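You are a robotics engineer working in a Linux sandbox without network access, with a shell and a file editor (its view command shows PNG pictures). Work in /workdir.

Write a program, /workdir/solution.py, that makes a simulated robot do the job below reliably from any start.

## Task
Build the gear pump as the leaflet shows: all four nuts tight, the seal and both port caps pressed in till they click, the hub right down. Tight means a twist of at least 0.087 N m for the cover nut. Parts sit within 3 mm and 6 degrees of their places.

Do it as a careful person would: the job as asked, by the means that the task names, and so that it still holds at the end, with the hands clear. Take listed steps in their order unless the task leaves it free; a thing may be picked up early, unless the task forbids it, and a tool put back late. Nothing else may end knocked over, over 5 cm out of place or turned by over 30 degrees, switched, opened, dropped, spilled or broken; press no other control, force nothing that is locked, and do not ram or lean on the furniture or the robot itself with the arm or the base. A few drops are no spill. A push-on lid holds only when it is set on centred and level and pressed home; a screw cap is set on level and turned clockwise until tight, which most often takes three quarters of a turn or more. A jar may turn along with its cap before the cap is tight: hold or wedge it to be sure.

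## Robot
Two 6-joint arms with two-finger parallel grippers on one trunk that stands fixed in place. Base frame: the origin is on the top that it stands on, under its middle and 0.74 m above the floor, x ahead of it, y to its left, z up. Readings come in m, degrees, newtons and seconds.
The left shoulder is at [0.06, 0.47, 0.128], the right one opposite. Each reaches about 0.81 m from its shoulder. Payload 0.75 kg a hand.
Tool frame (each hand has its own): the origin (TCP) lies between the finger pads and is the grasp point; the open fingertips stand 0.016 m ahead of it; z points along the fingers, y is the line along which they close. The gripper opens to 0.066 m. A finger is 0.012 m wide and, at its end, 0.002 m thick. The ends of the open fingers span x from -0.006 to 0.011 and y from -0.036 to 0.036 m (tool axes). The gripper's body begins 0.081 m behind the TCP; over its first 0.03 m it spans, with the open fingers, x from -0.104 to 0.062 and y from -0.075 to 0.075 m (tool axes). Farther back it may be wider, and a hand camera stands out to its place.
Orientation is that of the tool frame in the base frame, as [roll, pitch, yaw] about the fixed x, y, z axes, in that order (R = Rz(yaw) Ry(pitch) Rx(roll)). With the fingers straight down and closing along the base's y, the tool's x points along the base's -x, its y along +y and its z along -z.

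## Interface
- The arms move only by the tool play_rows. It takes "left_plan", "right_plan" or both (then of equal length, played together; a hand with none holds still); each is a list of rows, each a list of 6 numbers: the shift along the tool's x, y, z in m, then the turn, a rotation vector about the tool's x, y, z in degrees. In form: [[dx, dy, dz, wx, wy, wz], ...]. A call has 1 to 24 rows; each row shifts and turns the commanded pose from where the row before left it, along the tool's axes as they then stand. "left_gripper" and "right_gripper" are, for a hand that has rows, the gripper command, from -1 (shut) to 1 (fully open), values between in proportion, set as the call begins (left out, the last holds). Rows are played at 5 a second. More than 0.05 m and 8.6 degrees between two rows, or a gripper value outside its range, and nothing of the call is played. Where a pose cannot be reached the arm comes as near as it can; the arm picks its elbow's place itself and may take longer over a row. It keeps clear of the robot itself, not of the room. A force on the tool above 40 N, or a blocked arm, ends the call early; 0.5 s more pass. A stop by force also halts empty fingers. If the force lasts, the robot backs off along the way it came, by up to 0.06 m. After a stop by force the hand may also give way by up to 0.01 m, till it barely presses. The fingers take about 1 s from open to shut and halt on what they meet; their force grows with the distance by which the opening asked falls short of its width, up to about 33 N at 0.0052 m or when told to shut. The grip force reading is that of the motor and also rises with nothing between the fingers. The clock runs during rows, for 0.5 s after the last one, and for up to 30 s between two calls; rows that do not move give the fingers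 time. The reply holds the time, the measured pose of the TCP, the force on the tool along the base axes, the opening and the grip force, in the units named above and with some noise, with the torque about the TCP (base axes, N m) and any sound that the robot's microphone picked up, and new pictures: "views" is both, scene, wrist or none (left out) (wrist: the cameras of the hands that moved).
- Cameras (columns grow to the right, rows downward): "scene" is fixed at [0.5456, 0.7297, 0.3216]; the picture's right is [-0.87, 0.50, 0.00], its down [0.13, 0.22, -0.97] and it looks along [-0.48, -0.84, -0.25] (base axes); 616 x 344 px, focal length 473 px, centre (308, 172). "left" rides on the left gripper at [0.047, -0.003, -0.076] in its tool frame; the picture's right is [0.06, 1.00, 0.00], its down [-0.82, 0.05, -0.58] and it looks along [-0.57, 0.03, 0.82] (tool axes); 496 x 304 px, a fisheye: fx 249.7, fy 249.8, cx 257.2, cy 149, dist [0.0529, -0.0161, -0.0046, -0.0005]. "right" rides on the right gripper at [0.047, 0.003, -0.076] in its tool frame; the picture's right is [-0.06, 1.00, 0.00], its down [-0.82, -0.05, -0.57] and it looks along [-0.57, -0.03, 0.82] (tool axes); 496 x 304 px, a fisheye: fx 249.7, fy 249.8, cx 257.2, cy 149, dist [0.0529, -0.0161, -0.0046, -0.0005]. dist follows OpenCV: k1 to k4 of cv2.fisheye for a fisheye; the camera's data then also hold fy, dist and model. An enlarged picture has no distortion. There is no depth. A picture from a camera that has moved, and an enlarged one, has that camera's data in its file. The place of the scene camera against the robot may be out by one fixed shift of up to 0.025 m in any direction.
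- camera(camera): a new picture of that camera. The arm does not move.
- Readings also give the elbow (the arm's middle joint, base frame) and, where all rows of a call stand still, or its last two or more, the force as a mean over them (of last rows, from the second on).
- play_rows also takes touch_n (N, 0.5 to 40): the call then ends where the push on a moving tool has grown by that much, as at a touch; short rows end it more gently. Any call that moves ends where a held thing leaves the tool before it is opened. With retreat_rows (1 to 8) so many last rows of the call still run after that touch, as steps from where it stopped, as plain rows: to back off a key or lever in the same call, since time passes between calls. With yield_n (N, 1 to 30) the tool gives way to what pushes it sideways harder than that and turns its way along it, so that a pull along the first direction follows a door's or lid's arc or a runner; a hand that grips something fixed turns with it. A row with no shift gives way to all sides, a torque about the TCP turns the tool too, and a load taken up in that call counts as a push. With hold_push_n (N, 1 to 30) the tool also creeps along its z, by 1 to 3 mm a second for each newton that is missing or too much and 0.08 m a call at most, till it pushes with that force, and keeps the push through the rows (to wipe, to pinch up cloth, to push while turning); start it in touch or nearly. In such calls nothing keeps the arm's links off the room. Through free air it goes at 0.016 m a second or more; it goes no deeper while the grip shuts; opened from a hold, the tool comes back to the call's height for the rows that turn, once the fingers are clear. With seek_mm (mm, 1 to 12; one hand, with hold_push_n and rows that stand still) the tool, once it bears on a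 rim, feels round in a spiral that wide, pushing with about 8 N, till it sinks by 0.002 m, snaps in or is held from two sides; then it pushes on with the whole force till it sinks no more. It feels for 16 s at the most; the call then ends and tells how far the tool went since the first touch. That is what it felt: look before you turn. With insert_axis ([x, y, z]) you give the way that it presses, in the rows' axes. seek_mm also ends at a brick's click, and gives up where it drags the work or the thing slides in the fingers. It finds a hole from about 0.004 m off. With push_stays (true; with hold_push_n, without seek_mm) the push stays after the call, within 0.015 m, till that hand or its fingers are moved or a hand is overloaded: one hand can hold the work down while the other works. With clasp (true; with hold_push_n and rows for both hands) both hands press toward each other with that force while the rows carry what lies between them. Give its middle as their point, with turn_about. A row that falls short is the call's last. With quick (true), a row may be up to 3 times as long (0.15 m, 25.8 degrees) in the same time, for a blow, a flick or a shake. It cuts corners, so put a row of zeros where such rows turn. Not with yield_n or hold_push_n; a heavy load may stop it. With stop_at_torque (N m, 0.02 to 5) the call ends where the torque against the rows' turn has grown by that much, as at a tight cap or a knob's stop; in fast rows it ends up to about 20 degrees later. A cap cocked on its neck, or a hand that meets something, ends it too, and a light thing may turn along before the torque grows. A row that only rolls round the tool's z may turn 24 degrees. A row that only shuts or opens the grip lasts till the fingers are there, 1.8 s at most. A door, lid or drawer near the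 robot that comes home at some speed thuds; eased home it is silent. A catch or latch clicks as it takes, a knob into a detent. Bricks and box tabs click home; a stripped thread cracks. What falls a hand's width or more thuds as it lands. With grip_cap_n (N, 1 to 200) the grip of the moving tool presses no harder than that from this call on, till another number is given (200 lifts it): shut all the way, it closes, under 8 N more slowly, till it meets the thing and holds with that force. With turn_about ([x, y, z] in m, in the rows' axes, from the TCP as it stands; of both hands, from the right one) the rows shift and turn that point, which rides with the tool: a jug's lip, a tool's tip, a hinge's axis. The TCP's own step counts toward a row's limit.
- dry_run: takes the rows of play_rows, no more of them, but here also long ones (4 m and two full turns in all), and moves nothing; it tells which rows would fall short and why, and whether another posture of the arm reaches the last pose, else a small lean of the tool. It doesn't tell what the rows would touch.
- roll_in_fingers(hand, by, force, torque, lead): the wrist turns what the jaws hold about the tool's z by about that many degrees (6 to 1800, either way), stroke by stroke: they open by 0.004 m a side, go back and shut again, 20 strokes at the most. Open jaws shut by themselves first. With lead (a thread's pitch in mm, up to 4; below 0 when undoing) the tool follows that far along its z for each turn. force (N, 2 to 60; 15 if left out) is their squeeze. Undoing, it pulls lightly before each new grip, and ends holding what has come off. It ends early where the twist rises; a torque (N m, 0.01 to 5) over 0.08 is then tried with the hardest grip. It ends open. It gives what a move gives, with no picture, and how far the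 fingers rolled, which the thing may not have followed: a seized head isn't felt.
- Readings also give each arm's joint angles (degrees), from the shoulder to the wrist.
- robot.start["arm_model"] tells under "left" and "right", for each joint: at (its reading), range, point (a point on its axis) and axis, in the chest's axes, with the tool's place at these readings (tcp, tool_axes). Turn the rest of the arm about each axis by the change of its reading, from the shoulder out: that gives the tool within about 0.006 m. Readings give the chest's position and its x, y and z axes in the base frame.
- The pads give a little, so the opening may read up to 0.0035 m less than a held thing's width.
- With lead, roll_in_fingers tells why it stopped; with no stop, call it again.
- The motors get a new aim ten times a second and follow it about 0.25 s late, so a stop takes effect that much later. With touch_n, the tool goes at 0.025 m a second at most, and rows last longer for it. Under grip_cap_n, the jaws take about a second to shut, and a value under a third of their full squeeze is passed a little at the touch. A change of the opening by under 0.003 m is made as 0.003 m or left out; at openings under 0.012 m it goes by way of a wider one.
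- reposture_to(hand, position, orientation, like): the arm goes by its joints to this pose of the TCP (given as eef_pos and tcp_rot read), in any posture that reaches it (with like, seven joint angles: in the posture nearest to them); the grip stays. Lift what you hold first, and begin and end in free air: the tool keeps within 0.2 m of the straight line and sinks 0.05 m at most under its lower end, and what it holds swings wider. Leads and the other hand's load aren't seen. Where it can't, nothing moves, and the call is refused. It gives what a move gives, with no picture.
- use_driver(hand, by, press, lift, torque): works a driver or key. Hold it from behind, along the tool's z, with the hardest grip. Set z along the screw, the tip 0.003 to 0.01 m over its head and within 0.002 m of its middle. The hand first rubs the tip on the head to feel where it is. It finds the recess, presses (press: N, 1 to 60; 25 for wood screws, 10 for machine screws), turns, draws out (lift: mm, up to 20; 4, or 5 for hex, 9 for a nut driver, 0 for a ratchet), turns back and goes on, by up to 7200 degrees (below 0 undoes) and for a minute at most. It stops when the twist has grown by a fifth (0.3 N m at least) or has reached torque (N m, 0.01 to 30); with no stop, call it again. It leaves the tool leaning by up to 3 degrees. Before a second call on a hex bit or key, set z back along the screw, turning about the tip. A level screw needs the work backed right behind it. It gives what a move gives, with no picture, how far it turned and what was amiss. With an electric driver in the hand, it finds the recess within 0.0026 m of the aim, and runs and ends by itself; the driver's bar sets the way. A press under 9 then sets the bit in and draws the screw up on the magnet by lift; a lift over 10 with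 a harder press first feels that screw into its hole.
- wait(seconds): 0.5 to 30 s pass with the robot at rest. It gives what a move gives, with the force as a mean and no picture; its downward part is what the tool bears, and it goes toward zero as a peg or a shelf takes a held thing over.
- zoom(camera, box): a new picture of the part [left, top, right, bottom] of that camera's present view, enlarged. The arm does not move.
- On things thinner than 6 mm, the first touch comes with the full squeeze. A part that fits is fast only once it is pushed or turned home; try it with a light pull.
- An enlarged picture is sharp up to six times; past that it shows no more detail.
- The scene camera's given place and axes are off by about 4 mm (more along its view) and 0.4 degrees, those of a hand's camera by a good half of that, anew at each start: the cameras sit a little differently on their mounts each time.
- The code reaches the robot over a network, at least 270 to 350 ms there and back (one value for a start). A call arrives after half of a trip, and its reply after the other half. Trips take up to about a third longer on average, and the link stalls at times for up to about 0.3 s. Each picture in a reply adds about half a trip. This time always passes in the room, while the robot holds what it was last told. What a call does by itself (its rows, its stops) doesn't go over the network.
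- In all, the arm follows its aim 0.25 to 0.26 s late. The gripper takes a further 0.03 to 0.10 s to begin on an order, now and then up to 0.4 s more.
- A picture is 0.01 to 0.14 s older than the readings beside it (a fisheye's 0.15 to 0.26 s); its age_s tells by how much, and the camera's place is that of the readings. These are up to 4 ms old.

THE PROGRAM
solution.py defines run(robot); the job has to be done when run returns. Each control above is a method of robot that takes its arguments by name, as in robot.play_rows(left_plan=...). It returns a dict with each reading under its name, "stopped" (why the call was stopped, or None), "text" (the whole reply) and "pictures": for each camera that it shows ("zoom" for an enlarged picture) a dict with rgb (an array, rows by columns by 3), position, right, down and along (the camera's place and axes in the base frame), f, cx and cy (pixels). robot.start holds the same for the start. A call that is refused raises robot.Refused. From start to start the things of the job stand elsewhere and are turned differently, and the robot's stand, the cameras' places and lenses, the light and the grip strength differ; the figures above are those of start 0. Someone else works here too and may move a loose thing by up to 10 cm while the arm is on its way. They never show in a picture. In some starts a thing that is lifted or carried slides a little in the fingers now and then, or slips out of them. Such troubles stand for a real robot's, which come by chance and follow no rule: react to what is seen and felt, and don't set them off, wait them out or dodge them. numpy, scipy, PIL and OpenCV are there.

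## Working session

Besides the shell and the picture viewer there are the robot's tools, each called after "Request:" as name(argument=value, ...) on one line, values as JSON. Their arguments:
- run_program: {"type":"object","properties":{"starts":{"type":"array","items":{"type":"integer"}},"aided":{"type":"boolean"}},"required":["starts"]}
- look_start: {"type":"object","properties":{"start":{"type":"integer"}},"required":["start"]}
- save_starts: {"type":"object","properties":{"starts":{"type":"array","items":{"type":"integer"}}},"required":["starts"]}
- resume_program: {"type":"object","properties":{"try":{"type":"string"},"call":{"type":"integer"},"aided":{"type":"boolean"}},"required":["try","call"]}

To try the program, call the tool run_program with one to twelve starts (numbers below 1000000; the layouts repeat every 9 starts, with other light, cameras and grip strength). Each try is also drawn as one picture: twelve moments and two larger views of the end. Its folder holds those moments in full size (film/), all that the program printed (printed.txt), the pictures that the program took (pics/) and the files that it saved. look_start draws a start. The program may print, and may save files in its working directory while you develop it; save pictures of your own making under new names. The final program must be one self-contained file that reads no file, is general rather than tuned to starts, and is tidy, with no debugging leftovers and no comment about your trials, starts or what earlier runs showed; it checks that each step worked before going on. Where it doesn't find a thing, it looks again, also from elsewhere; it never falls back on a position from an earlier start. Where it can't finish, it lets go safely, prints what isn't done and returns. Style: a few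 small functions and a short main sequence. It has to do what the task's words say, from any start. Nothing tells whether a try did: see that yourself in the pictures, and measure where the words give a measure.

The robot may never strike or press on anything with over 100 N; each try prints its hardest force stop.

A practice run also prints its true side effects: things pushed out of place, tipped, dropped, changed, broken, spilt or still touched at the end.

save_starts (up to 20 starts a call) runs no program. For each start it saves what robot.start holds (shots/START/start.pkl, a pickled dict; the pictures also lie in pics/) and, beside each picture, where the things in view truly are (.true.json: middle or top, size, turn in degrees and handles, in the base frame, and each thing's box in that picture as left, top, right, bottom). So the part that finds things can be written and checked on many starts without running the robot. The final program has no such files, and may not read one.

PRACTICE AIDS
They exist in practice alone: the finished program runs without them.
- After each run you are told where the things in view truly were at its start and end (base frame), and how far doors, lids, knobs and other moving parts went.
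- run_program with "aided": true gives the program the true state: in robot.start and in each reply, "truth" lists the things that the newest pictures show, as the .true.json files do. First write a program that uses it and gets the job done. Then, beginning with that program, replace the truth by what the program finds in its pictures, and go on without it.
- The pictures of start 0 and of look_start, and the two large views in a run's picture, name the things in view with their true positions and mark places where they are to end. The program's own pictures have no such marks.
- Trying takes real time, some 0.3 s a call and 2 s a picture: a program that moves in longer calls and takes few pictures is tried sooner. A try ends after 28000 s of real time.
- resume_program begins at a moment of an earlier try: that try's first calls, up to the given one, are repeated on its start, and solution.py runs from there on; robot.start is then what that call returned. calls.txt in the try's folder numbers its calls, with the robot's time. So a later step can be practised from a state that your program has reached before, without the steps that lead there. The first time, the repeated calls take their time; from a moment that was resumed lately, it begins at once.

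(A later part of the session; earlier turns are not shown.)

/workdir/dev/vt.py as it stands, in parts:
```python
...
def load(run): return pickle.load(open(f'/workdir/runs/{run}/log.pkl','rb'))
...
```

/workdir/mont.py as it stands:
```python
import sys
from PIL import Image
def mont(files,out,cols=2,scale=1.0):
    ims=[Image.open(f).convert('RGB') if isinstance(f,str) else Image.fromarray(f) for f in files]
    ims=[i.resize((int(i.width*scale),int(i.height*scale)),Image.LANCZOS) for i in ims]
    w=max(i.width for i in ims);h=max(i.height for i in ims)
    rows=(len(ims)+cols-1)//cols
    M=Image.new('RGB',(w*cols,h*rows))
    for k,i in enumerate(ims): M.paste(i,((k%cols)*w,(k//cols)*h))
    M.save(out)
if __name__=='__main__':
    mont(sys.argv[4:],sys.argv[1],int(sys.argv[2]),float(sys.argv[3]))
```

```bash
cd /workdir; cat dev/vt.py; cat dev/c1.py; cat dev/c2.py; cat dev/g4.py
```

```text
"""dev-time vision helpers"""
import numpy as np, cv2, pickle, sys
sys.path.insert(0,'/workdir')
from mont import mont
from scipy.spatial.transform import Rotation as Rot
from scipy.optimize import least_squares
from scipy.ndimage import map_coordinates
np.set_printoptions(precision=2,suppress=True,linewidth=200)
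def load(run): return pickle.load(open(f'/workdir/runs/{run}/log.pkl','rb'))
def camT(p):
    T=np.eye(4);M=np.c_[p['right'],p['down'],p['along']];u,_,v=np.linalg.svd(M);T[:3,:3]=u@v;T[:3,3]=np.array(p['position'])*1e3;return T
def proj(p,X):
    X=np.atleast_2d(X)
    if p.get('model')=='fisheye':
        r=np.hypot(X[:,0],X[:,1])+1e-9;t=np.arctan2(r,X[:,2]);k=p['dist'];d=t*(1+k[0]*t**2+k[1]*t**4+k[2]*t**6+k[3]*t**8)
        return np.c_[p['f']*d*X[:,0]/r+p['cx'],p['fy']*d*X[:,1]/r+p['cy']]-0.5
    return np.c_[p['f']*X[:,0]/X[:,2]+p['cx'],p['f']*X[:,1]/X[:,2]+p['cy']]-0.5
def tf(T,P): return P@T[:3,:3].T+T[:3,3]
def se3(v):
    T=np.eye(4);T[:3,:3]=Rot.from_rotvec(v[3:],degrees=True).as_matrix();T[:3,3]=v[:3];return T
def vec(T): return np.r_[T[:3,3],Rot.from_matrix(T[:3,:3]).as_rotvec(degrees=True)]
inv=np.linalg.inv
def pnp(p,P,uv,T0):
    f=lambda v:(proj(p,tf(T0@se3(v),np.array(P,float)))-uv).ravel()
    s=least_squares(f,np.zeros(6));return T0@se3(s.x),s.fun
def rectify(p,T,z,xr,yr,s=8,grid=10):
    xs=np.arange(xr[0],xr[1],1/s);ys=np.arange(yr[0],yr[1],1/s)
    X,Y=np.meshgrid(xs,ys[::-1]);uv=proj(p,tf(T,np.c_[X.ravel(),Y.ravel(),np.full(X.size,z)])).astype(np.float32)
    im=cv2.remap(p['rgb'],uv[:,0].reshape(X.shape),uv[:,1].reshape(X.shape),cv2.INTER_CUBIC)
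    if grid:
        for x in range(int(np.ceil(xr[0]/grid))*grid,int(xr[1]),grid):
            c=int(round((x-xr[0])*s));im[::3,c]=(255,0,255);cv2.putText(im,str(x),(c+2,10),0,0.35,(255,255,0))
        for y in range(int(np.ceil(yr[0]/grid))*grid,int(yr[1]),grid):
            c=len(ys)-1-int(round((y-yr[0])*s));im[c,::3]=(255,0,255);cv2.putText(im,str(y),(2,c-2),0,0.35,(255,255,0))
    return im
def circ(c,r,n=24,a0=0,a1=360):
    a=np.radians(a0+(a1-a0)*(np.arange(n)+.5)/n);return np.c_[c[0]+r*np.cos(a),c[1]+r*np.sin(a),np.full(n,c[2]),-np.sin(a),np.cos(a),0*a]
def seg(a,b,n=12):
    a=np.array(a,float);b=np.array(b,float);t=(np.arange(n)+.5)[:,None]/n;return np.c_[a+(b-a)*t,np.tile((b-a)/np.linalg.norm(b-a),(n,1))]
def rect(hx,hy,z,r=7,n=14,c=(0,0)):
    M=np.vstack([seg([hx,-hy+r,z],[hx,hy-r,z],n),seg([hx-r,hy,z],[-hx+r,hy,z],n),seg([-hx,hy-r,z],[-hx,-hy+r,z],n),seg([-hx+r,-hy,z],[hx-r,-hy,z],n)]);M[:,:2]+=c;return M
def find_edges(p,T,M,rng,sig=1.0):
    img=cv2.GaussianBlur(np.sqrt(p['rgb'].astype(np.float32))*16,(0,0),sig)
    uv=proj(p,tf(T,M[:,:3]));t=proj(p,tf(T,M[:,:3]+0.1*M[:,3:6]))-uv;t/=np.linalg.norm(t,axis=1)[:,None];n=np.c_[t[:,1],-t[:,0]]
    s=np.arange(-rng-1,rng+1.01,0.25);pr=0
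    for o in(-1.5,0,1.5):
        q=(uv+o*t)[:,None]+s[None,:,None]*n[:,None]
        pr=pr+np.stack([map_coordinates(img[...,c],[q[...,1],q[...,0]],order=1,mode='nearest') for c in range(3)],-1)/3
    g=np.linalg.norm(pr[:,4:]-pr[:,:-4],axis=-1);s=s[2:-2]
    pk=(g[:,1:-1]>g[:,:-2])&(g[:,1:-1]>=g[:,2:]);sc=np.where(pk,g[:,1:-1],0)*np.exp(-.5*(s[1:-1]/rng*1.3)**2)
    k=sc.argmax(1)+1;i=np.arange(len(M));a,b,c=g[i,k-1],g[i,k],g[i,k+1];d=s[k]+0.125*(a-c)/(a-2*b+c-1e-9)
    h,w=img.shape[:2];ok=(sc.max(1)>1.5)&(uv[:,0]>3)&(uv[:,0]<w-4)&(uv[:,1]>3)&(uv[:,1]<h-4)
    return uv+d[:,None]*n,n,ok
def bundle(pics,Ts,model,par,free,rngs=(4,3,2,1.5)):
    par=dict(par);Ts=list(Ts)
    for rng in rngs:
        obs=[find_edges(p,T,model(par,T),rng) for p,T in zip(pics,Ts)]
        def f(x):
            q=dict(par,**dict(zip(free,x[6*len(Ts):])))
            return np.concatenate([(((proj(p,tf(T@se3(x[6*i:6*i+6]),model(q,T)[:,:3]))-o[0])*o[1]).sum(1))[o[2]] for i,(p,T,o) in enumerate(zip(pics,Ts,obs))])
        s=least_squares(f,np.r_[np.zeros(6*len(Ts)),[par[k] for k in free]],loss='cauchy',f_scale=rng/4)
        par.update(zip(free,s.x[6*len(Ts):]));Ts=[T@se3(s.x[6*i:6*i+6]) for i,T in enumerate(Ts)]
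    print('med res',np.median(abs(s.fun)),{k:round(float(par[k]),2) for k in free});return Ts,par
def draw(p,T,M,sc=2,col=(255,0,255),im=None):
    if im is None: im=cv2.resize(p['rgb'],None,fx=sc,fy=sc,interpolation=cv2.INTER_CUBIC)
    for u in (proj(p,tf(T,M[:,:3]))+.5)*sc-.5:
        if abs(u).max()<5000: cv2.circle(im,(int(round(u[0])),int(round(u[1]))),1,col,-1)
    return im
def orient(rgb,sig,blur):
    img=cv2.GaussianBlur(np.sqrt(rgb.astype(np.float32))*16,(0,0),sig)
    gx=cv2.Sobel(img,cv2.CV_32F,1,0)/8;gy=cv2.Sobel(img,cv2.CV_32F,0,1)/8
    a=(gx*gx-gy*gy).sum(2);b=(2*gx*gy).sum(2);m=(gx*gx+gy*gy).sum(2)
    o=np.dstack([a,b])/(m+9)[...,None]
    return cv2.GaussianBlur(o,(0,0),blur) if blur else o
def coarse(p,T,M,span=20,step=1,yaws=(-4,-2,0,2,4),blur=1.5):
    O=orient(p['rgb'],1,blur);h,w=O.shape[:2];best=(-9,None)
    g=np.arange(-span,span+.1,step);G=np.array([(x,y,0) for x in g for y in g])
    for yw in yaws:
        R=se3([0,0,0,0,0,yw]);P=tf(R,M[:,:3]);D=M[:,3:6]@R[:3,:3].T
        t=proj(p,tf(T,P+.1*D))-proj(p,tf(T,P));t/=np.linalg.norm(t,axis=1)[:,None];c=np.c_[t[:,1]**2-t[:,0]**2,-2*t[:,0]*t[:,1]]
        uv=proj(p,tf(T,(G[:,None]+P[None]).reshape(-1,3))).astype(np.float32).reshape(len(G),-1,2)
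        s=(cv2.remap(O,uv[...,0],uv[...,1],cv2.INTER_LINEAR)*c).sum(2).mean(1);k=s.argmax()
        if s[k]>best[0]: best=(s[k],T@se3(np.r_[G[k],0,0,yw]))
    return best
def cyl(c,r,z0,z1,T,n=8):
    e=inv(T)[:3,3][:2]-c[:2];d=np.linalg.norm(e);e/=d;k=min(r/d,.99);t=np.array([-e[1],e[0]])
    return np.vstack([seg([*(c[:2]+r*(k*e+s*np.sqrt(1-k*k)*t)),z0],[*(c[:2]+r*(k*e+s*np.sqrt(1-k*k)*t)),z1],n) for s in(-1,1)])
J6=[0,1,3,4,5,6]
class Kin:
    def __init__(s,start,h):
        m=start['arm_model'][h];s.q0=np.array(m['at'])[J6];s.pt=(np.array(m['point'])[J6]+start['chest position'])*1e3;s.ax=np.array(m['axis'])[J6];s.ax/=np.linalg.norm(s.ax,axis=1)[:,None]
        s.T0=np.eye(4);u,_,v=np.linalg.svd(np.array(m['tool_axes']).T);s.T0[:3,:3]=u@v;s.T0[:3,3]=(np.array(m['tcp'])+start['chest position'])*1e3
    def fk(s,q,jac=False):
        T=np.eye(4);A=[];P=[]
        for a,p,d in zip(s.ax,s.pt,q-s.q0):
            A.append(T[:3,:3]@a);P.append(tf(T,p));D=se3(np.r_[0,0,0,a*d]);D[:3,3]=p-D[:3,:3]@p;T=T@D
        T=T@s.T0
        if jac: return T,np.vstack([np.radians(np.cross(A,T[:3,3]-np.array(P))).T,np.array(A).T])
        return T
    def ik(s,T,q):
        q=np.array(q,float)
        for _ in range(8):
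            F,J=s.fk(q,True);q+=np.linalg.solve(J,np.r_[T[:3,3]-F[:3,3],Rot.from_matrix(T[:3,:3]@F[:3,:3].T).as_rotvec(degrees=True)])
        return q
def tool(e,h):
    T=np.eye(4);T[:3,:3]=Rot.from_euler('xyz',e[h+'_tcp_rot'],degrees=True).as_matrix();T[:3,3]=np.array(e[h+'_eef_pos'])*1e3;return T
from vt import *
import io,contextlib
exec(open('g3.py').read().split("def fix")[1].split("q=dict(q0")[0].join(["def fix",""]))
A,q=pickle.load(open('/tmp/Ts2.pkl','rb'))
L=load('006_start0');E=[e for e in L if 'zoom' in e.get('pictures',{})]
L9=load('009_start0')
for e in L9:
    if e.get('tag')=='fix':
        p=e['pictures']['zoom'];T0=inv(camT(p))@se3([123,23,24,0,0,0]);sc,T=coarse(p,T0,fix(q,T0),span=12,blur=3)
        with contextlib.redirect_stdout(io.StringIO()): (T,),_=bundle([p],[T],fix,q,[],(10,8,6,4,3,2))
        E.append(e);A.append(T)
out={}
for h in('right','left'):
    K=Kin(L[0],h);X=inv(K.T0)@camT(L[0]['pictures'][h]);print(h,'X',vec(X))
    ob=[(K.ik(camT(e['pictures']['zoom'])@inv(X),np.array(e[h+'_joint angles'])[J6]),T) for e,T in zip(E,A) if e['hand']==h]
    def f(x):
        W=se3([x[12],x[13],x[14],0,0,x[15]]);r=[]
        for qq,T in ob:
            r.append(vec(inv(W)@K.fk(qq+x[:6])@X@se3(x[6:12])@T)*[1,1,1,3,3,3]/.3)
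        return np.r_[np.concatenate(r),x[:6]/3,x[6:9]/2.3,x[9:12]/.25,(x[12:15]-[123,23,26])/[1,1,3],x[15]/.2]
    s=least_squares(f,np.r_[np.zeros(12),123,23,26,0]);print(s.x,'\n sd',np.sqrt(np.diag(inv(s.jac.T@s.jac))));r=s.fun[:6*len(ob)].reshape(-1,6)*.3/[1,1,1,3,3,3];print('rms',r.std(0),'max',abs(r).max(0))
    Xc=X@se3(s.x[6:12]);print('cam in tool',Xc[:3,3]);out[h]=(s.x,X,Xc)
    Fs=[e for e in L9 if e.get('tag')=='finger' and e['hand']==h]
    def fing(q,w):
        M=[]
        for sg in(1,-1):
            y=w/2+q['y0'];z=q['zt']
            M+=[seg([q['xa']+1,sg*y,z],[q['xb']-1,sg*y,z],6),seg([q['xa']-q['k1']*2,sg*(y+q['k0']*2),z-2],[q['xa']-q['k1']*35,sg*(y+q['k0']*35),z-35],14),
                seg([q['xb']+q['k2']*1,sg*(y+q['t']+q['k3']*1),z-1],[q['xb']+q['k2']*30,sg*(y+q['t']+q['k3']*30),z-30],14),seg([q['xb'],sg*(y+.5),z],[q['xb'],sg*(y+q['t']-.3),z],2)]
        return np.vstack(M)
    fq=dict(y0=0,zt=16,xa=-5,xb=5,k0=.03,k1=.2,k2=.2,k3=.4,t=2);fr=list(fq)
    if h=='left': fq=dict(out['fq'])
    T=inv(Xc)
    # hand-picked start values
    if h=='right':
        pick=[(0,[(86,147),(94,176),(317,132),(312,163),(0,186),(5,394),(395,146)]),(2,[(1150-984,143),(1153-984,172),(1220-984,137),(1219-984,168),(0,207),(1116-984,394),(395,183)])]
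        def g(x):
            q=dict(zip(fr,x));r=[]
            for i,uv in pick:
                p=Fs[i]['pictures']['zoom'];w=Fs[i][h+'_gripper_width']*1e3;uv=np.array(uv)/.8;y=w/2+q['y0'];z=q['zt']
                r.append((proj(p,tf(T,np.array([[q['xb'],-y,z],[q['xa'],-y,z],[q['xb'],y,z],[q['xa'],y,z]])))-uv[:4]).ravel())
                M=fing(q,w)
                for k,(a,b) in((4,(20,33)),(5,(6,19))):
                    u=proj(p,tf(T,M[[36+a,36+b],:3]));d=(u[1]-u[0])/np.linalg.norm(u[1]-u[0]);r.append([d[0]*(uv[k]-u[0])[1]-d[1]*(uv[k]-u[0])[0]])
            return np.r_[np.concatenate(r),(x-list(fq.values()))*.3]
        fq=dict(zip(fr,least_squares(g,list(fq.values())).x));print({k:round(v,2) for k,v in fq.items()})
    for rng in(14,10,6,4,2,2):
        obs=[find_edges(e['pictures']['zoom'],T,fing(fq,e[h+'_gripper_width']*1e3),rng) for e in Fs[:3]]
        def g(x):
            q=dict(zip(fr,x[3:]))
            return np.r_[np.concatenate([(((proj(e['pictures']['zoom'],tf(T@se3(np.r_[0,x[1],0,0,0,0]),fing(q,e[h+'_gripper_width']*1e3)[:,:3]))-o[0])*o[1]).sum(1))[o[2]] for e,o in zip(Fs,obs)]),x[:3]*.01]
        s=least_squares(g,np.r_[0,0,0,list(fq.values())],loss='cauchy',f_scale=rng/4);fq=dict(zip(fr,s.x[3:]));T=T@se3([0,s.x[1],0,0,0,0])
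    print('finger',np.median(abs(s.fun)),{k:round(float(v),3) for k,v in fq.items()},'cam',inv(T)[:3,3],[e[h+'_gripper_width'] for e in Fs]);out['fq']=fq
    out[h+'im']=[draw(e['pictures']['zoom'],T,fing(fq,e[h+'_gripper_width']*1e3),1) for e in Fs[::2]]
pickle.dump(out,open('/tmp/cal0.pkl','wb'))
mont(out['rightim']+out['leftim'],'../pics/a.png',4)
from vt import *
out=pickle.load(open('/tmp/cal0.pkl','rb'));L9=load('009_start0')
def fing(q,w):
    M=[]
    for sg in(1,-1):
        y=w/2+q['y0'];z=q['zt'];dz=q['dz']
        M+=[seg([q['xa']+1,sg*y,z],[q['xb']-1,sg*y,z+dz],6),seg([q['xa']-q['k1']*2,sg*(y+q['k0']*2),z-2],[q['xa']-q['k1']*35,sg*(y+q['k0']*35),z-35],14),
            seg([q['xb']+q['k2']*1,sg*(y+q['t']+q['k3']*1),z+dz-1],[q['xb']+q['k2']*30,sg*(y+q['t']+q['k3']*30),z+dz-30],14),seg([q['xb'],sg*(y+.5),z+dz],[q['xb'],sg*(y+q['t']-.3),z+dz],2)]
    return np.vstack(M)
fq=dict(y0=0,zt=16,xa=-3,xb=6,k0=.05,k1=.17,k2=.3,k3=.4,t=1.8,dz=0);fr=list(fq);x0=np.array(list(fq.values()));ims=[]
for h in('right','left'):
    Fs=[e for e in L9 if e.get('tag')=='finger' and e['hand']==h];T=inv(out[h][2])
    pick={'right':[(0,[(107,184),(117,221),(397,166),(391,204),(100,184),(0,232),(405,166),(495,183)]),(2,[(703-496,178),(707-496,214),(791-496,172),(790-496,210),(200,178),(44,247),(302,172),(495,228)])]}.get(h)
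    if pick:
        def g(x):
            q=dict(zip(fr,x[1:]));r=[];TT=T@se3([0,x[0],0,0,0,0])
            for i,uv in pick:
                p=Fs[i]['pictures']['zoom'];w=Fs[i][h+'_gripper_width']*1e3;uv=np.array(uv,float);y=w/2+q['y0'];z=q['zt']
                r.append((proj(p,tf(TT,np.array([[q['xb'],-y,z+q['dz']],[q['xa'],-y,z],[q['xb'],y,z+q['dz']],[q['xa'],y,z]])))-uv[:4]).ravel())
                M=fing(q,w)
                for k,a in((4,56),(5,56),(6,20),(7,20)):
                    u=proj(p,tf(TT,M[[a,a+13],:3]));d=(u[1]-u[0])/np.linalg.norm(u[1]-u[0]);r.append([d[0]*(uv[k]-u[0])[1]-d[1]*(uv[k]-u[0])[0]])
            return np.r_[np.concatenate(r),(x[1:]-x0)*[1,.3,.3,.3,3,3,3,3,1,1]]
        s=least_squares(g,np.r_[0,x0]);fq=dict(zip(fr,s.x[1:]));T=T@se3([0,s.x[0],0,0,0,0]);print(s.x,s.fun.std())
    else:
        best=max(((np.sum(find_edges(Fs[0]['pictures']['zoom'],T,fing(fq,66),3)[2]),0),));T=T@se3([-2.5,0,-5,0,0,0])
    for rng in(20,12,8,4,2,2) if h=='left' else (4,3,2,2):
        obs=[find_edges(e['pictures']['zoom'],T,fing(fq,e[h+'_gripper_width']*1e3),rng) for e in Fs[:3]]
        def g(x):
            q=dict(zip(fr,x[3:])) if h=='right' else fq;D=se3(np.r_[x[:3]*([0,1,0] if h=='right' else 1),0,0,0])
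            return np.r_[np.concatenate([(((proj(e['pictures']['zoom'],tf(T@D,fing(q,e[h+'_gripper_width']*1e3)[:,:3]))-o[0])*o[1]).sum(1))[o[2]] for e,o in zip(Fs,obs)]),x[:3]*.001,(x[3:]-x0)*.05]
        s=least_squares(g,np.r_[0,0,0,list(fq.values())],loss='cauchy',f_scale=rng/4)
        if h=='right': fq=dict(zip(fr,s.x[3:]))
        T=T@se3(np.r_[s.x[:3],0,0,0])
    print('finger',np.median(abs(s.fun)),{k:round(float(v),3) for k,v in fq.items()},'cam',inv(T)[:3,3])
    ims+=[draw(e['pictures']['zoom'],T,fing(fq,e[h+'_gripper_width']*1e3),1) for e in Fs[::2]]
mont(ims,'../pics/a.png',4)
from vt import *
exec(open('g3.py').read().split("def fix")[1].split("q=dict(q0")[0].join(["def fix",""]))
_,q=pickle.load(open('/tmp/Ts.pkl','rb'))
L=load('006_start0');E=[e for e in L if 'zoom' in e.get('pictures',{})];Z=[e['pictures']['zoom'] for e in E]
A=[]
for p in Z:
    T0=inv(camT(p))@se3([123,23,24,0,0,0]);sc,T=coarse(p,T0,fix(q,T0),span=12,blur=3);(T,),_=bundle([p],[T],fix,q,[],(10,8,6,4,3,2));A.append(T)
I=[0,7,9,11,12,13,15,22,24,26,27,28]
fr=['dx','gy','dr','gr','px','py','bz','cl','cw','cz','cx','cy','ex','ey','sr','zt','tr']
_,q=bundle([Z[i] for i in I],[A[i] for i in I],fix,q,fr,(2,2))
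A=[bundle([p],[T],fix,q,[],(2,2))[0][0] for p,T in zip(Z,A)]
pickle.dump((A,q),open('/tmp/Ts2.pkl','wb'))
for e,p,T in zip(E,Z,A):
    h=e['hand'];Tt=np.eye(4);Tt[:3,:3]=Rot.from_euler('xyz',e[h+'_tcp_rot'],degrees=True).as_matrix();Tt[:3,3]=np.array(e[h+'_eef_pos'])*1e3
    X=inv(Tt)@camT(p);true=se3([123,23,26,0,0,0])@inv(T)@inv(X)
    print('>',h,e['tag'],'dp',true[:3,3]-Tt[:3,3],'dR',Rot.from_matrix(true[:3,:3]@Tt[:3,:3].T).as_rotvec(degrees=True),e[h+'_joint angles'])
print('>',vec(X),X)
```

View /workdir/start0/pics/000_scene.png

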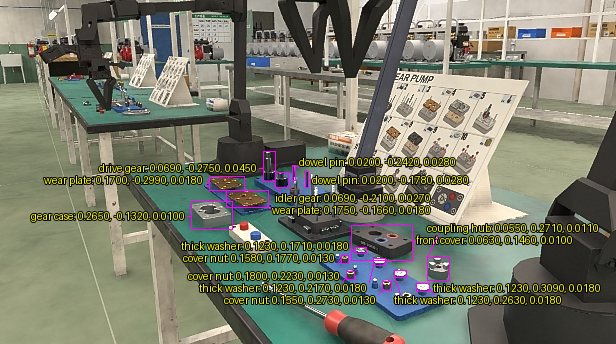

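```bash
cd /workdir/dev; cat g3.py | head -30; cat ../mont.py; cat t6.py; python3 -c "
from vt import *
for run in ('009_start0','005_start7'):
    L=load(run)
    for i,e in enumerate(L):
        if e.get('pictures'): print(run,i,e.get('tag'),e.get('hand'),list(e['pictures']),e.get('box'),e[e['hand']+'_eef_pos'],e[e['hand']+'_tcp_rot'])
"
```

```text
from vt import *
L0=load('004_start0');Z0=[e['pictures']['zoom'] for e in L0 if 'zoom' in e.get('pictures',{})]
names=dict(gy=13.4,dx=20.7,zt=60,cx=10,cy=53,cz=-8,ex=33,ey=28,bx=35,by=56,bz=-20)
def pts(q):
    d={}
    for s,n in((1,'+'),(-1,'-')):
        d['g'+n]=[0,s*q['gy'],0];d['d'+n]=[s*q['dx'],0,0]
        for t,m in((1,'+'),(-1,'-')):
            d['b'+n+m]=[18*s,37*t,0];d['t'+n+m]=[18*s,37*t,q['zt']];d['c'+n+m]=[q['cx']*s,q['cy']*t,q['cz']];d['e'+n+m]=[q['ex']*s,q['ey']*t,q['cz']];d['s'+n+m]=[q['bx']*s,q['by']*t,q['bz']]
    return d
obs=[(Z0[3],(843,843),{'g+':(1303,1258),'g-':(1303,1353),'d-':(1230,1307),'d+':(1377,1307),'b-+':(1229,1162),'b++':(1378,1162),'b--':(1246,1425),'b+-':(1362,1425),'t-+':(1202,1224),'t++':(1404,1224),'t--':(1229,1547),'t+-':(1379,1547),'c-+':(1260,1091),'c++':(1344,1091),'e-+':(1179,1185),'e++':(1426,1185),'e--':(1198,1386),'e+-':(1406,1386),'s-+':(1158,1064),'s++':(1447,1062),'s--':(1197,1445),'s+-':(1409,1444)}),
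(Z0[2],(0,843),{'g-':(474,1404),'g+':(481,1498),'d+':(404,1459),'d-':(551,1445),'b--':(538,1310),'b++':(428,1580),'b-+':(548,1567),'t+-':(387,1337),'t--':(582,1322),'c+-':(421,1262),'c--':(497,1254),'e+-':(348,1351),'e++':(375,1546),'e-+':(589,1526),'s+-':(320,1251),'s--':(588,1228),'s++':(374,1611),'s-+':(598,1590)}),
(Z0[0],(0,0),{'g-':(459,572),'g+':(467,645),'d-':(525,602),'t+-':(385,608),'t--':(547,591),'t-+':(555,826),'c+-':(408,443),'c--':(478,434),'e+-':(346,521),'e++':(378,675),'e-+':(559,655),'e--':(554,497),'s+-':(319,429),'s--':(561,397),'s++':(378,720),'s-+':(566,699)})]
K=list(names)
def f(x):
    d=pts(dict(zip(K,x[18:])));r=[]
    for i,(p,o,ob) in enumerate(obs):
        T=inv(camT(p))@se3([115,0,26,0,0,0])@se3(x[6*i:6*i+6])
        r.append((proj(p,tf(T,np.array([d[k] for k in ob],float)))-((np.array(list(ob.values()))-o+.5)/1.7-.5)).ravel())
    return np.concatenate(r)
s=least_squares(f,np.r_[np.zeros(18),list(names.values())],loss='soft_l1');print(np.std(s.fun),dict(zip(K,s.x[18:].round(2))),s.x[:18].reshape(3,6))
q0=dict(zip(K,s.x[18:]))
def fix(q,T):
    M=[circ([a*q['dx'],0,0],q['dr']) for a in(-1,1)]+[circ([0,a*q['gy'],0],q['gr']) for a in(-1,1)]
    M+=[rect(q['px'],q['py'],q['bz'],n=12)]
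    for a in(-1,1):
        for b in(-1,1):
            M+=[rect(q['cl'],q['cw'],q['cz'],r=1,n=3,c=(a*q['cx'],b*q['cy'])),rect(q['cw'],q['cl'],q['cz'],r=1,n=3,c=(a*q['ex'],b*q['ey']))]
            M+=[cyl(np.array([18.*a,37*b]),q['sr'],8,44,T,6),circ([18*a,37*b,q['zt']],q['tr'],12)]
    return np.vstack(M)
import sys
from PIL import Image
def mont(files,out,cols=2,scale=1.0):
    ims=[Image.open(f).convert('RGB') if isinstance(f,str) else Image.fromarray(f) for f in files]
    ims=[i.resize((int(i.width*scale),int(i.height*scale)),Image.LANCZOS) for i in ims]
    w=max(i.width for i in ims);h=max(i.height for i in ims)
    rows=(len(ims)+cols-1)//cols
    M=Image.new('RGB',(w*cols,h*rows))
    for k,i in enumerate(ims): M.paste(i,((k%cols)*w,(k//cols)*h))
    M.save(out)
if __name__=='__main__':
    mont(sys.argv[4:],sys.argv[1],int(sys.argv[2]),float(sys.argv[3]))
def zat(arm,P,half,tag):
    T=pose_of(arm.r,arm.h);v=T[:3,:3].T@(np.array(P)-T[:3,3])-[0.047,0,-0.076]
    s=1 if arm.h=='left' else -1
    v=np.array([[0.06*s,1,0],[-.82,.05*s,-.575],[-.57,.03*s,.82]])@v
    th=np.arctan2(np.hypot(v[0],v[1]),v[2]);u=250*th*v[:2]/np.hypot(v[0],v[1])+[257,149]
    u=np.clip(u,[half,20],[496-half,284]);hv=min(half,u[1],304-u[1])
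    arm.zoom([int(u[0]-half),int(u[1]-hv),int(u[0]+half),int(u[1]+hv)],tag)
    LOG[-1]['truth']=arm.last_truth
def run(robot):
    LOG.append(robot.start)
    z0=robot.zoom
    def sz(n,b):
        r=robot.zoom(camera='scene',box=b);LOG.append(dict(r,tag=n,hand='scene'))
    def zoom(s,box,tag=''):
        r=robot.zoom(camera=s.h,box=box);s.last_truth=r.get('truth');LOG.append(dict(s.r,pictures=r['pictures'],hand=s.h,cmd=s.cmd.copy(),tag=tag,box=box))
    Arm.zoom=zoom
    try:
      for h,s in(('right',-1),('left',1)):
        A=Arm(robot,h);az=90*s
        A.go(down([0.25,0.3*s,0.20],az))
        A.go(down([0.28,0.33,0.06] if s>0 else [0.27,-0.31,0.06],az))
        for g in(1,0.3,-0.4,-1):
            A.play([[0]*6]*4,grip=g);A.zoom([137,20,377,260],'finger')
        A.go(down([0.25,0.3*s,0.16],az),grip=1)
        c=np.array([0.122,0.023,0.135])
        for a in(0,45,-45):
            A.go(down(c+[0,0.01*s,0],az+a));zat(A,[.122,.023,.03],110,'fix')
        if s<0:
            A.go(down(c+[0,-0.03,0],az));sz('hand',[200,20,440,220])
            A.go(down([0.25,-0.0,0.12],az));zat(A,[.25,.015,.02],100,'caps')
            A.go(down([0.25,-0.0,0.07],az));zat(A,[.25,.015,.02],100,'caps')
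            A.go(down([0.25,-0.14,0.09],az));zat(A,[.265,-.132,.02],100,'case')
            A.go(down([0.17,-0.25,0.16],az));zat(A,[.17,-.235,.02],140,'ptray')
            A.go(down([0.05,-0.22,0.16],az));zat(A,[.05,-.21,.02],130,'gtray')
            A.go(down([0.06,-0.2,0.12],az-40));zat(A,[.05,-.21,.02],130,'gtray')
            A.go(down([0.06,-0.31,0.12],az));zat(A,[.05,-.21,.02],130,'gtray')
        else:
            A.go(down([0.145,0.25,0.13],az));zat(A,[.145,.24,.01],130,'ntray')
            A.go(down([0.145,0.23,0.07],az));zat(A,[.145,.22,.01],110,'ntray')
            A.go(down([0.06,0.15,0.08],az));zat(A,[.063,.146,.02],100,'cover')
            A.go(down([0.055,0.271,0.05],az));zat(A,[.055,.271,.015],55,'hub')
            A.go(down([0.055,0.24,0.07],az));zat(A,[.055,.271,.015],55,'hub')
        A.go(down([0.25,0.3*s,0.25],az))
    finally:
        dump()Traceback (most recent call last):
  File "<string>", line 6, in <module>
    if e.get('pictures'): print(run,i,e.get('tag'),e.get('hand'),list(e['pictures']),e.get('box'),e[e['hand']+'_eef_pos'],e[e['hand']+'_tcp_rot'])
                                                                                                    ~^^^^^^^^
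KeyError: 'hand'
```

```bash
cd /workdir; python3 -c "
import json,glob
for s in range(9):
    for f in sorted(glob.glob(f'shots/{s}/**/*scene*.true.json',recursive=True)):
        d=json.load(open(f))
        if s==0: print(json.dumps(d)[:3500])
"; ls shots/0 shots/0/*; ls runs/009_start0 runs/009_start0/*|head -40
```

```text
{"time_s": 0.0, "things": [{"name": "drive gear", "centre": [0.069, -0.275, 0.045], "size": [0.03, 0.03, 0.081], "yaw": 90.0, "tilt": 0, "foot_top_z": [0.004, 0.085], "box": [263, 151, 275, 181]}, {"name": "idler gear", "centre": [0.069, -0.21, 0.027], "size": [0.03, 0.03, 0.046], "yaw": 90.0, "tilt": 0, "foot_top_z": [0.004, 0.05], "box": [275, 172, 288, 187]}, {"name": "dowel pin", "centre": [0.02, -0.242, 0.028], "size": [0.008, 0.008, 0.048], "yaw": 90.0, "tilt": 0, "foot_top_z": [0.004, 0.052], "box": [292, 165, 295, 180]}, {"name": "wear plate", "centre": [0.17, -0.299, 0.018], "size": [0.094, 0.056, 0.004], "yaw": 90.0, "tilt": 0, "foot_top_z": [0.016, 0.02], "box": [209, 176, 244, 190]}, {"name": "dowel pin", "centre": [0.02, -0.178, 0.028], "size": [0.008, 0.008, 0.048], "yaw": 90.0, "tilt": 0, "foot_top_z": [0.004, 0.052], "box": [305, 171, 308, 187]}, {"name": "wear plate", "centre": [0.175, -0.166, 0.018], "size": [0.094, 0.056, 0.004], "yaw": 93.0, "tilt": 0, "foot_top_z": [0.016, 0.02], "box": [226, 190, 268, 207]}, {"name": "thick washer", "centre": [0.123, 0.171, 0.018], "size": [0.017, 0.017, 0.003], "yaw": 90.0, "tilt": 0, "foot_top_z": [0.016, 0.019], "box": [355, 247, 366, 253]}, {"name": "thick washer", "centre": [0.123, 0.217, 0.018], "size": [0.017, 0.017, 0.003], "yaw": 90.0, "tilt": 0, "foot_top_z": [0.016, 0.019], "box": [373, 258, 385, 265]}, {"name": "thick washer", "centre": [0.123, 0.263, 0.018], "size": [0.017, 0.017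, 0.003], "yaw": 90.0, "tilt": 0, "foot_top_z": [0.016, 0.019], "box": [394, 270, 406, 277]}, {"name": "thick washer", "centre": [0.123, 0.309, 0.018], "size": [0.017, 0.017, 0.003], "yaw": 90.0, "tilt": 0, "foot_top_z": [0.016, 0.019], "box": [416, 283, 429, 291]}, {"name": "gear case", "centre": [0.265, -0.132, 0.01], "size": [0.094, 0.056, 0.02], "yaw": 88.0, "tilt": 0, "foot_top_z": [0.0, 0.02], "box": [191, 201, 232, 229]}, {"name": "front cover", "centre": [0.063, 0.146, 0.01], "size": [0.094, 0.056, 0.02], "yaw": 99.0, "tilt": 0, "foot_top_z": [0.0, 0.02], "box": [351, 225, 412, 260]}, {"name": "coupling hub", "centre": [0.055, 0.271, 0.011], "size": [0.03, 0.03, 0.022], "yaw": 113.0, "tilt": 0, "foot_top_z": [0.0, 0.022], "box": [427, 257, 449, 280]}, {"name": "cover nut", "centre": [0.158, 0.177, 0.013], "size": [0.01, 0.012, 0.009], "yaw": 84.0, "tilt": 0, "foot_top_z": [0.008, 0.017], "box": [341, 255, 348, 263]}, {"name": "cover nut", "centre": [0.18, 0.223, 0.013], "size": [0.01, 0.012, 0.009], "yaw": 81.0, "tilt": 0, "foot_top_z": [0.008, 0.017], "box": [346, 271, 354, 279]}, {"name": "cover nut", "centre": [0.155, 0.273, 0.013], "size": [0.01, 0.012, 0.009], "yaw": 91.0, "tilt": 0, "foot_top_z": [0.008, 0.017], "box": [382, 281, 391, 290]}]}
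shots/0/start.pkl

shots/0:
pics
start.pkl

shots/0/pics:
000_left.json
000_left.png
000_left.true.json
000_right.json
000_right.png
000_right.true.json
000_scene.json
000_scene.png
000_scene.true.json
runs/009_start0/calls.txt
runs/009_start0/film.png
runs/009_start0/log.pkl
runs/009_start0/printed.txt
runs/009_start0/solution.py

runs/009_start0:
calls.txt
film
film.png
log.pkl
pics
printed.txt
solution.py

runs/009_start0/film:
00_0s.png
01_13s.png
02_18s.png
03_32s.png
04_37s.png
05_48s.png
06_54s.png
07_67s.png
08_75s.png
09_88s.png
10_93s.png
11_100s.png

runs/009_start0/pics:
000_left.json
000_left.png
000_right.json
000_right.png
000_scene.json
000_scene.png
005_zoom.json
005_zoom.png
007_zoom.json
007_zoom.png
```

```bash
cd /workdir/dev; python3 -c "
from vt import *
for run in ('009_start0','005_start7'):
    L=load(run);ims=[]
    for i,e in enumerate(L):
        if e.get('pictures') and 'zoom' in e['pictures']:
            h=e.get('hand')
            print(run,i,e.get('tag'),h,e.get('box'),e.get(str(h)+'_eef_pos'),round(e['pictures']['zoom']['f']))
            if e['tag'] not in('finger','fix','hand') and h!='scene':
                im=e['pictures']['zoom']['rgb'].copy();cv2.putText(im,str(i),(5,25),0,.8,(255,255,0),2);ims.append(im)
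    mont(ims,'../pics/m_'+run+'.png',4,1)
"
```

```text
009_start0 4 finger right [137, 20, 377, 260] [0.2714, -0.3098, 0.0621] 440
009_start0 6 finger right [137, 20, 377, 260] [0.2726, -0.3104, 0.0617] 440
009_start0 8 finger right [137, 20, 377, 260] [0.271, -0.3112, 0.0607] 440
009_start0 10 finger right [137, 20, 377, 260] [0.2712, -0.3121, 0.0608] 440
009_start0 13 fix right [157, 0, 377, 165] [0.1247, 0.0097, 0.1267] 470
009_start0 15 fix right [141, 0, 361, 164] [0.1252, 0.0099, 0.127] 471
009_start0 17 fix right [169, 0, 389, 139] [0.1252, 0.0119, 0.1266] 466
009_start0 19 hand scene None None 813
009_start0 21 caps right [164, 0, 364, 180] [0.2507, -0.0032, 0.1141] 524
009_start0 23 caps right [169, 13, 369, 213] [0.2523, -0.0005, 0.0682] 535
009_start0 25 case right [139, 0, 339, 191] [0.2508, -0.1414, 0.083] 521
009_start0 27 ptray right [127, 0, 407, 135] [0.1739, -0.2499, 0.158] 352
009_start0 29 gtray right [137, 0, 397, 141] [0.0526, -0.225, 0.1533] 386
009_start0 31 gtray right [138, 0, 398, 84] [0.0618, -0.2011, 0.1168] 386
009_start0 33 gtray right [153, 42, 413, 302] [0.0629, -0.3099, 0.1173] 377
009_start0 38 finger left [137, 20, 377, 260] [0.2823, 0.3284, 0.0636] 440
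009_start0 40 finger left [137, 20, 377, 260] [0.2821, 0.3288, 0.0628] 440
009_start0 42 finger left [137, 20, 377, 260] [0.2818, 0.3291, 0.0625] 440
009_start0 44 finger left [137, 20, 377, 260] [0.2814, 0.3294, 0.0624] 440
009_start0 47 fix left [137, 0, 357, 158] [0.1246, 0.0361, 0.1316] 470
009_start0 49 fix left [125, 0, 345, 138] [0.1249, 0.0354, 0.1314] 466
009_start0 51 fix left [150, 0, 370, 157] [0.1254, 0.0353, 0.1308] 471
009_start0 53 ntray left [120, 0, 380, 131] [0.1457, 0.2482, 0.1292] 387
009_start0 55 ntray left [133, 0, 353, 182] [0.149, 0.2287, 0.0724] 469
009_start0 57 cover left [148, 0, 348, 189] [0.0638, 0.1538, 0.0771] 524
009_start0 59 hub left [187, 38, 297, 148] [0.0586, 0.2695, 0.0494] 1036
009_start0 61 hub left [193, 0, 303, 68] [0.0572, 0.2434, 0.0675] 992
005_start7 3 case right [164, 6, 364, 206] [0.2673, -0.1419, 0.0668] 530
005_start7 5 plate right [159, 0, 359, 200] [0.1744, -0.1716, 0.0651] 525
005_start7 8 drive right [211, 28, 311, 128] [0.0695, -0.2754, 0.1121] 1121
005_start7 9 idler right [221, 114, 311, 204] [0.0695, -0.2754, 0.1121] 1343
005_start7 10 tray right [159, 2, 419, 262] [0.0695, -0.2754, 0.1121] 375
005_start7 12 seal right [218, 66, 308, 156] [0.0697, -0.1614, 0.0742] 1320
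005_start7 15 fix right [169, 0, 369, 200] [0.1207, -0.0055, 0.1174] 524
005_start7 18 caps right [169, 7, 369, 207] [0.2643, -0.0121, 0.0688] 530
005_start7 22 ntray left [108, 0, 388, 280] [0.1536, 0.2509, 0.0805] 352
005_start7 23 ntray2 left [187, 58, 307, 178] [0.1536, 0.2509, 0.0805] 974
005_start7 25 hub left [199, 52, 289, 142] [0.0604, 0.2723, 0.0575] 1289
005_start7 27 cover left [150, 0, 350, 200] [0.0649, 0.1516, 0.064] 524
005_start7 29 s11 scene None None 2501
005_start7 30 s6 scene None None 2709
005_start7 31 drive scene None None 2956
005_start7 32 seal scene None None 3251
005_start7 33 caps scene None None 3251
005_start7 34 nut scene None None 3251
```

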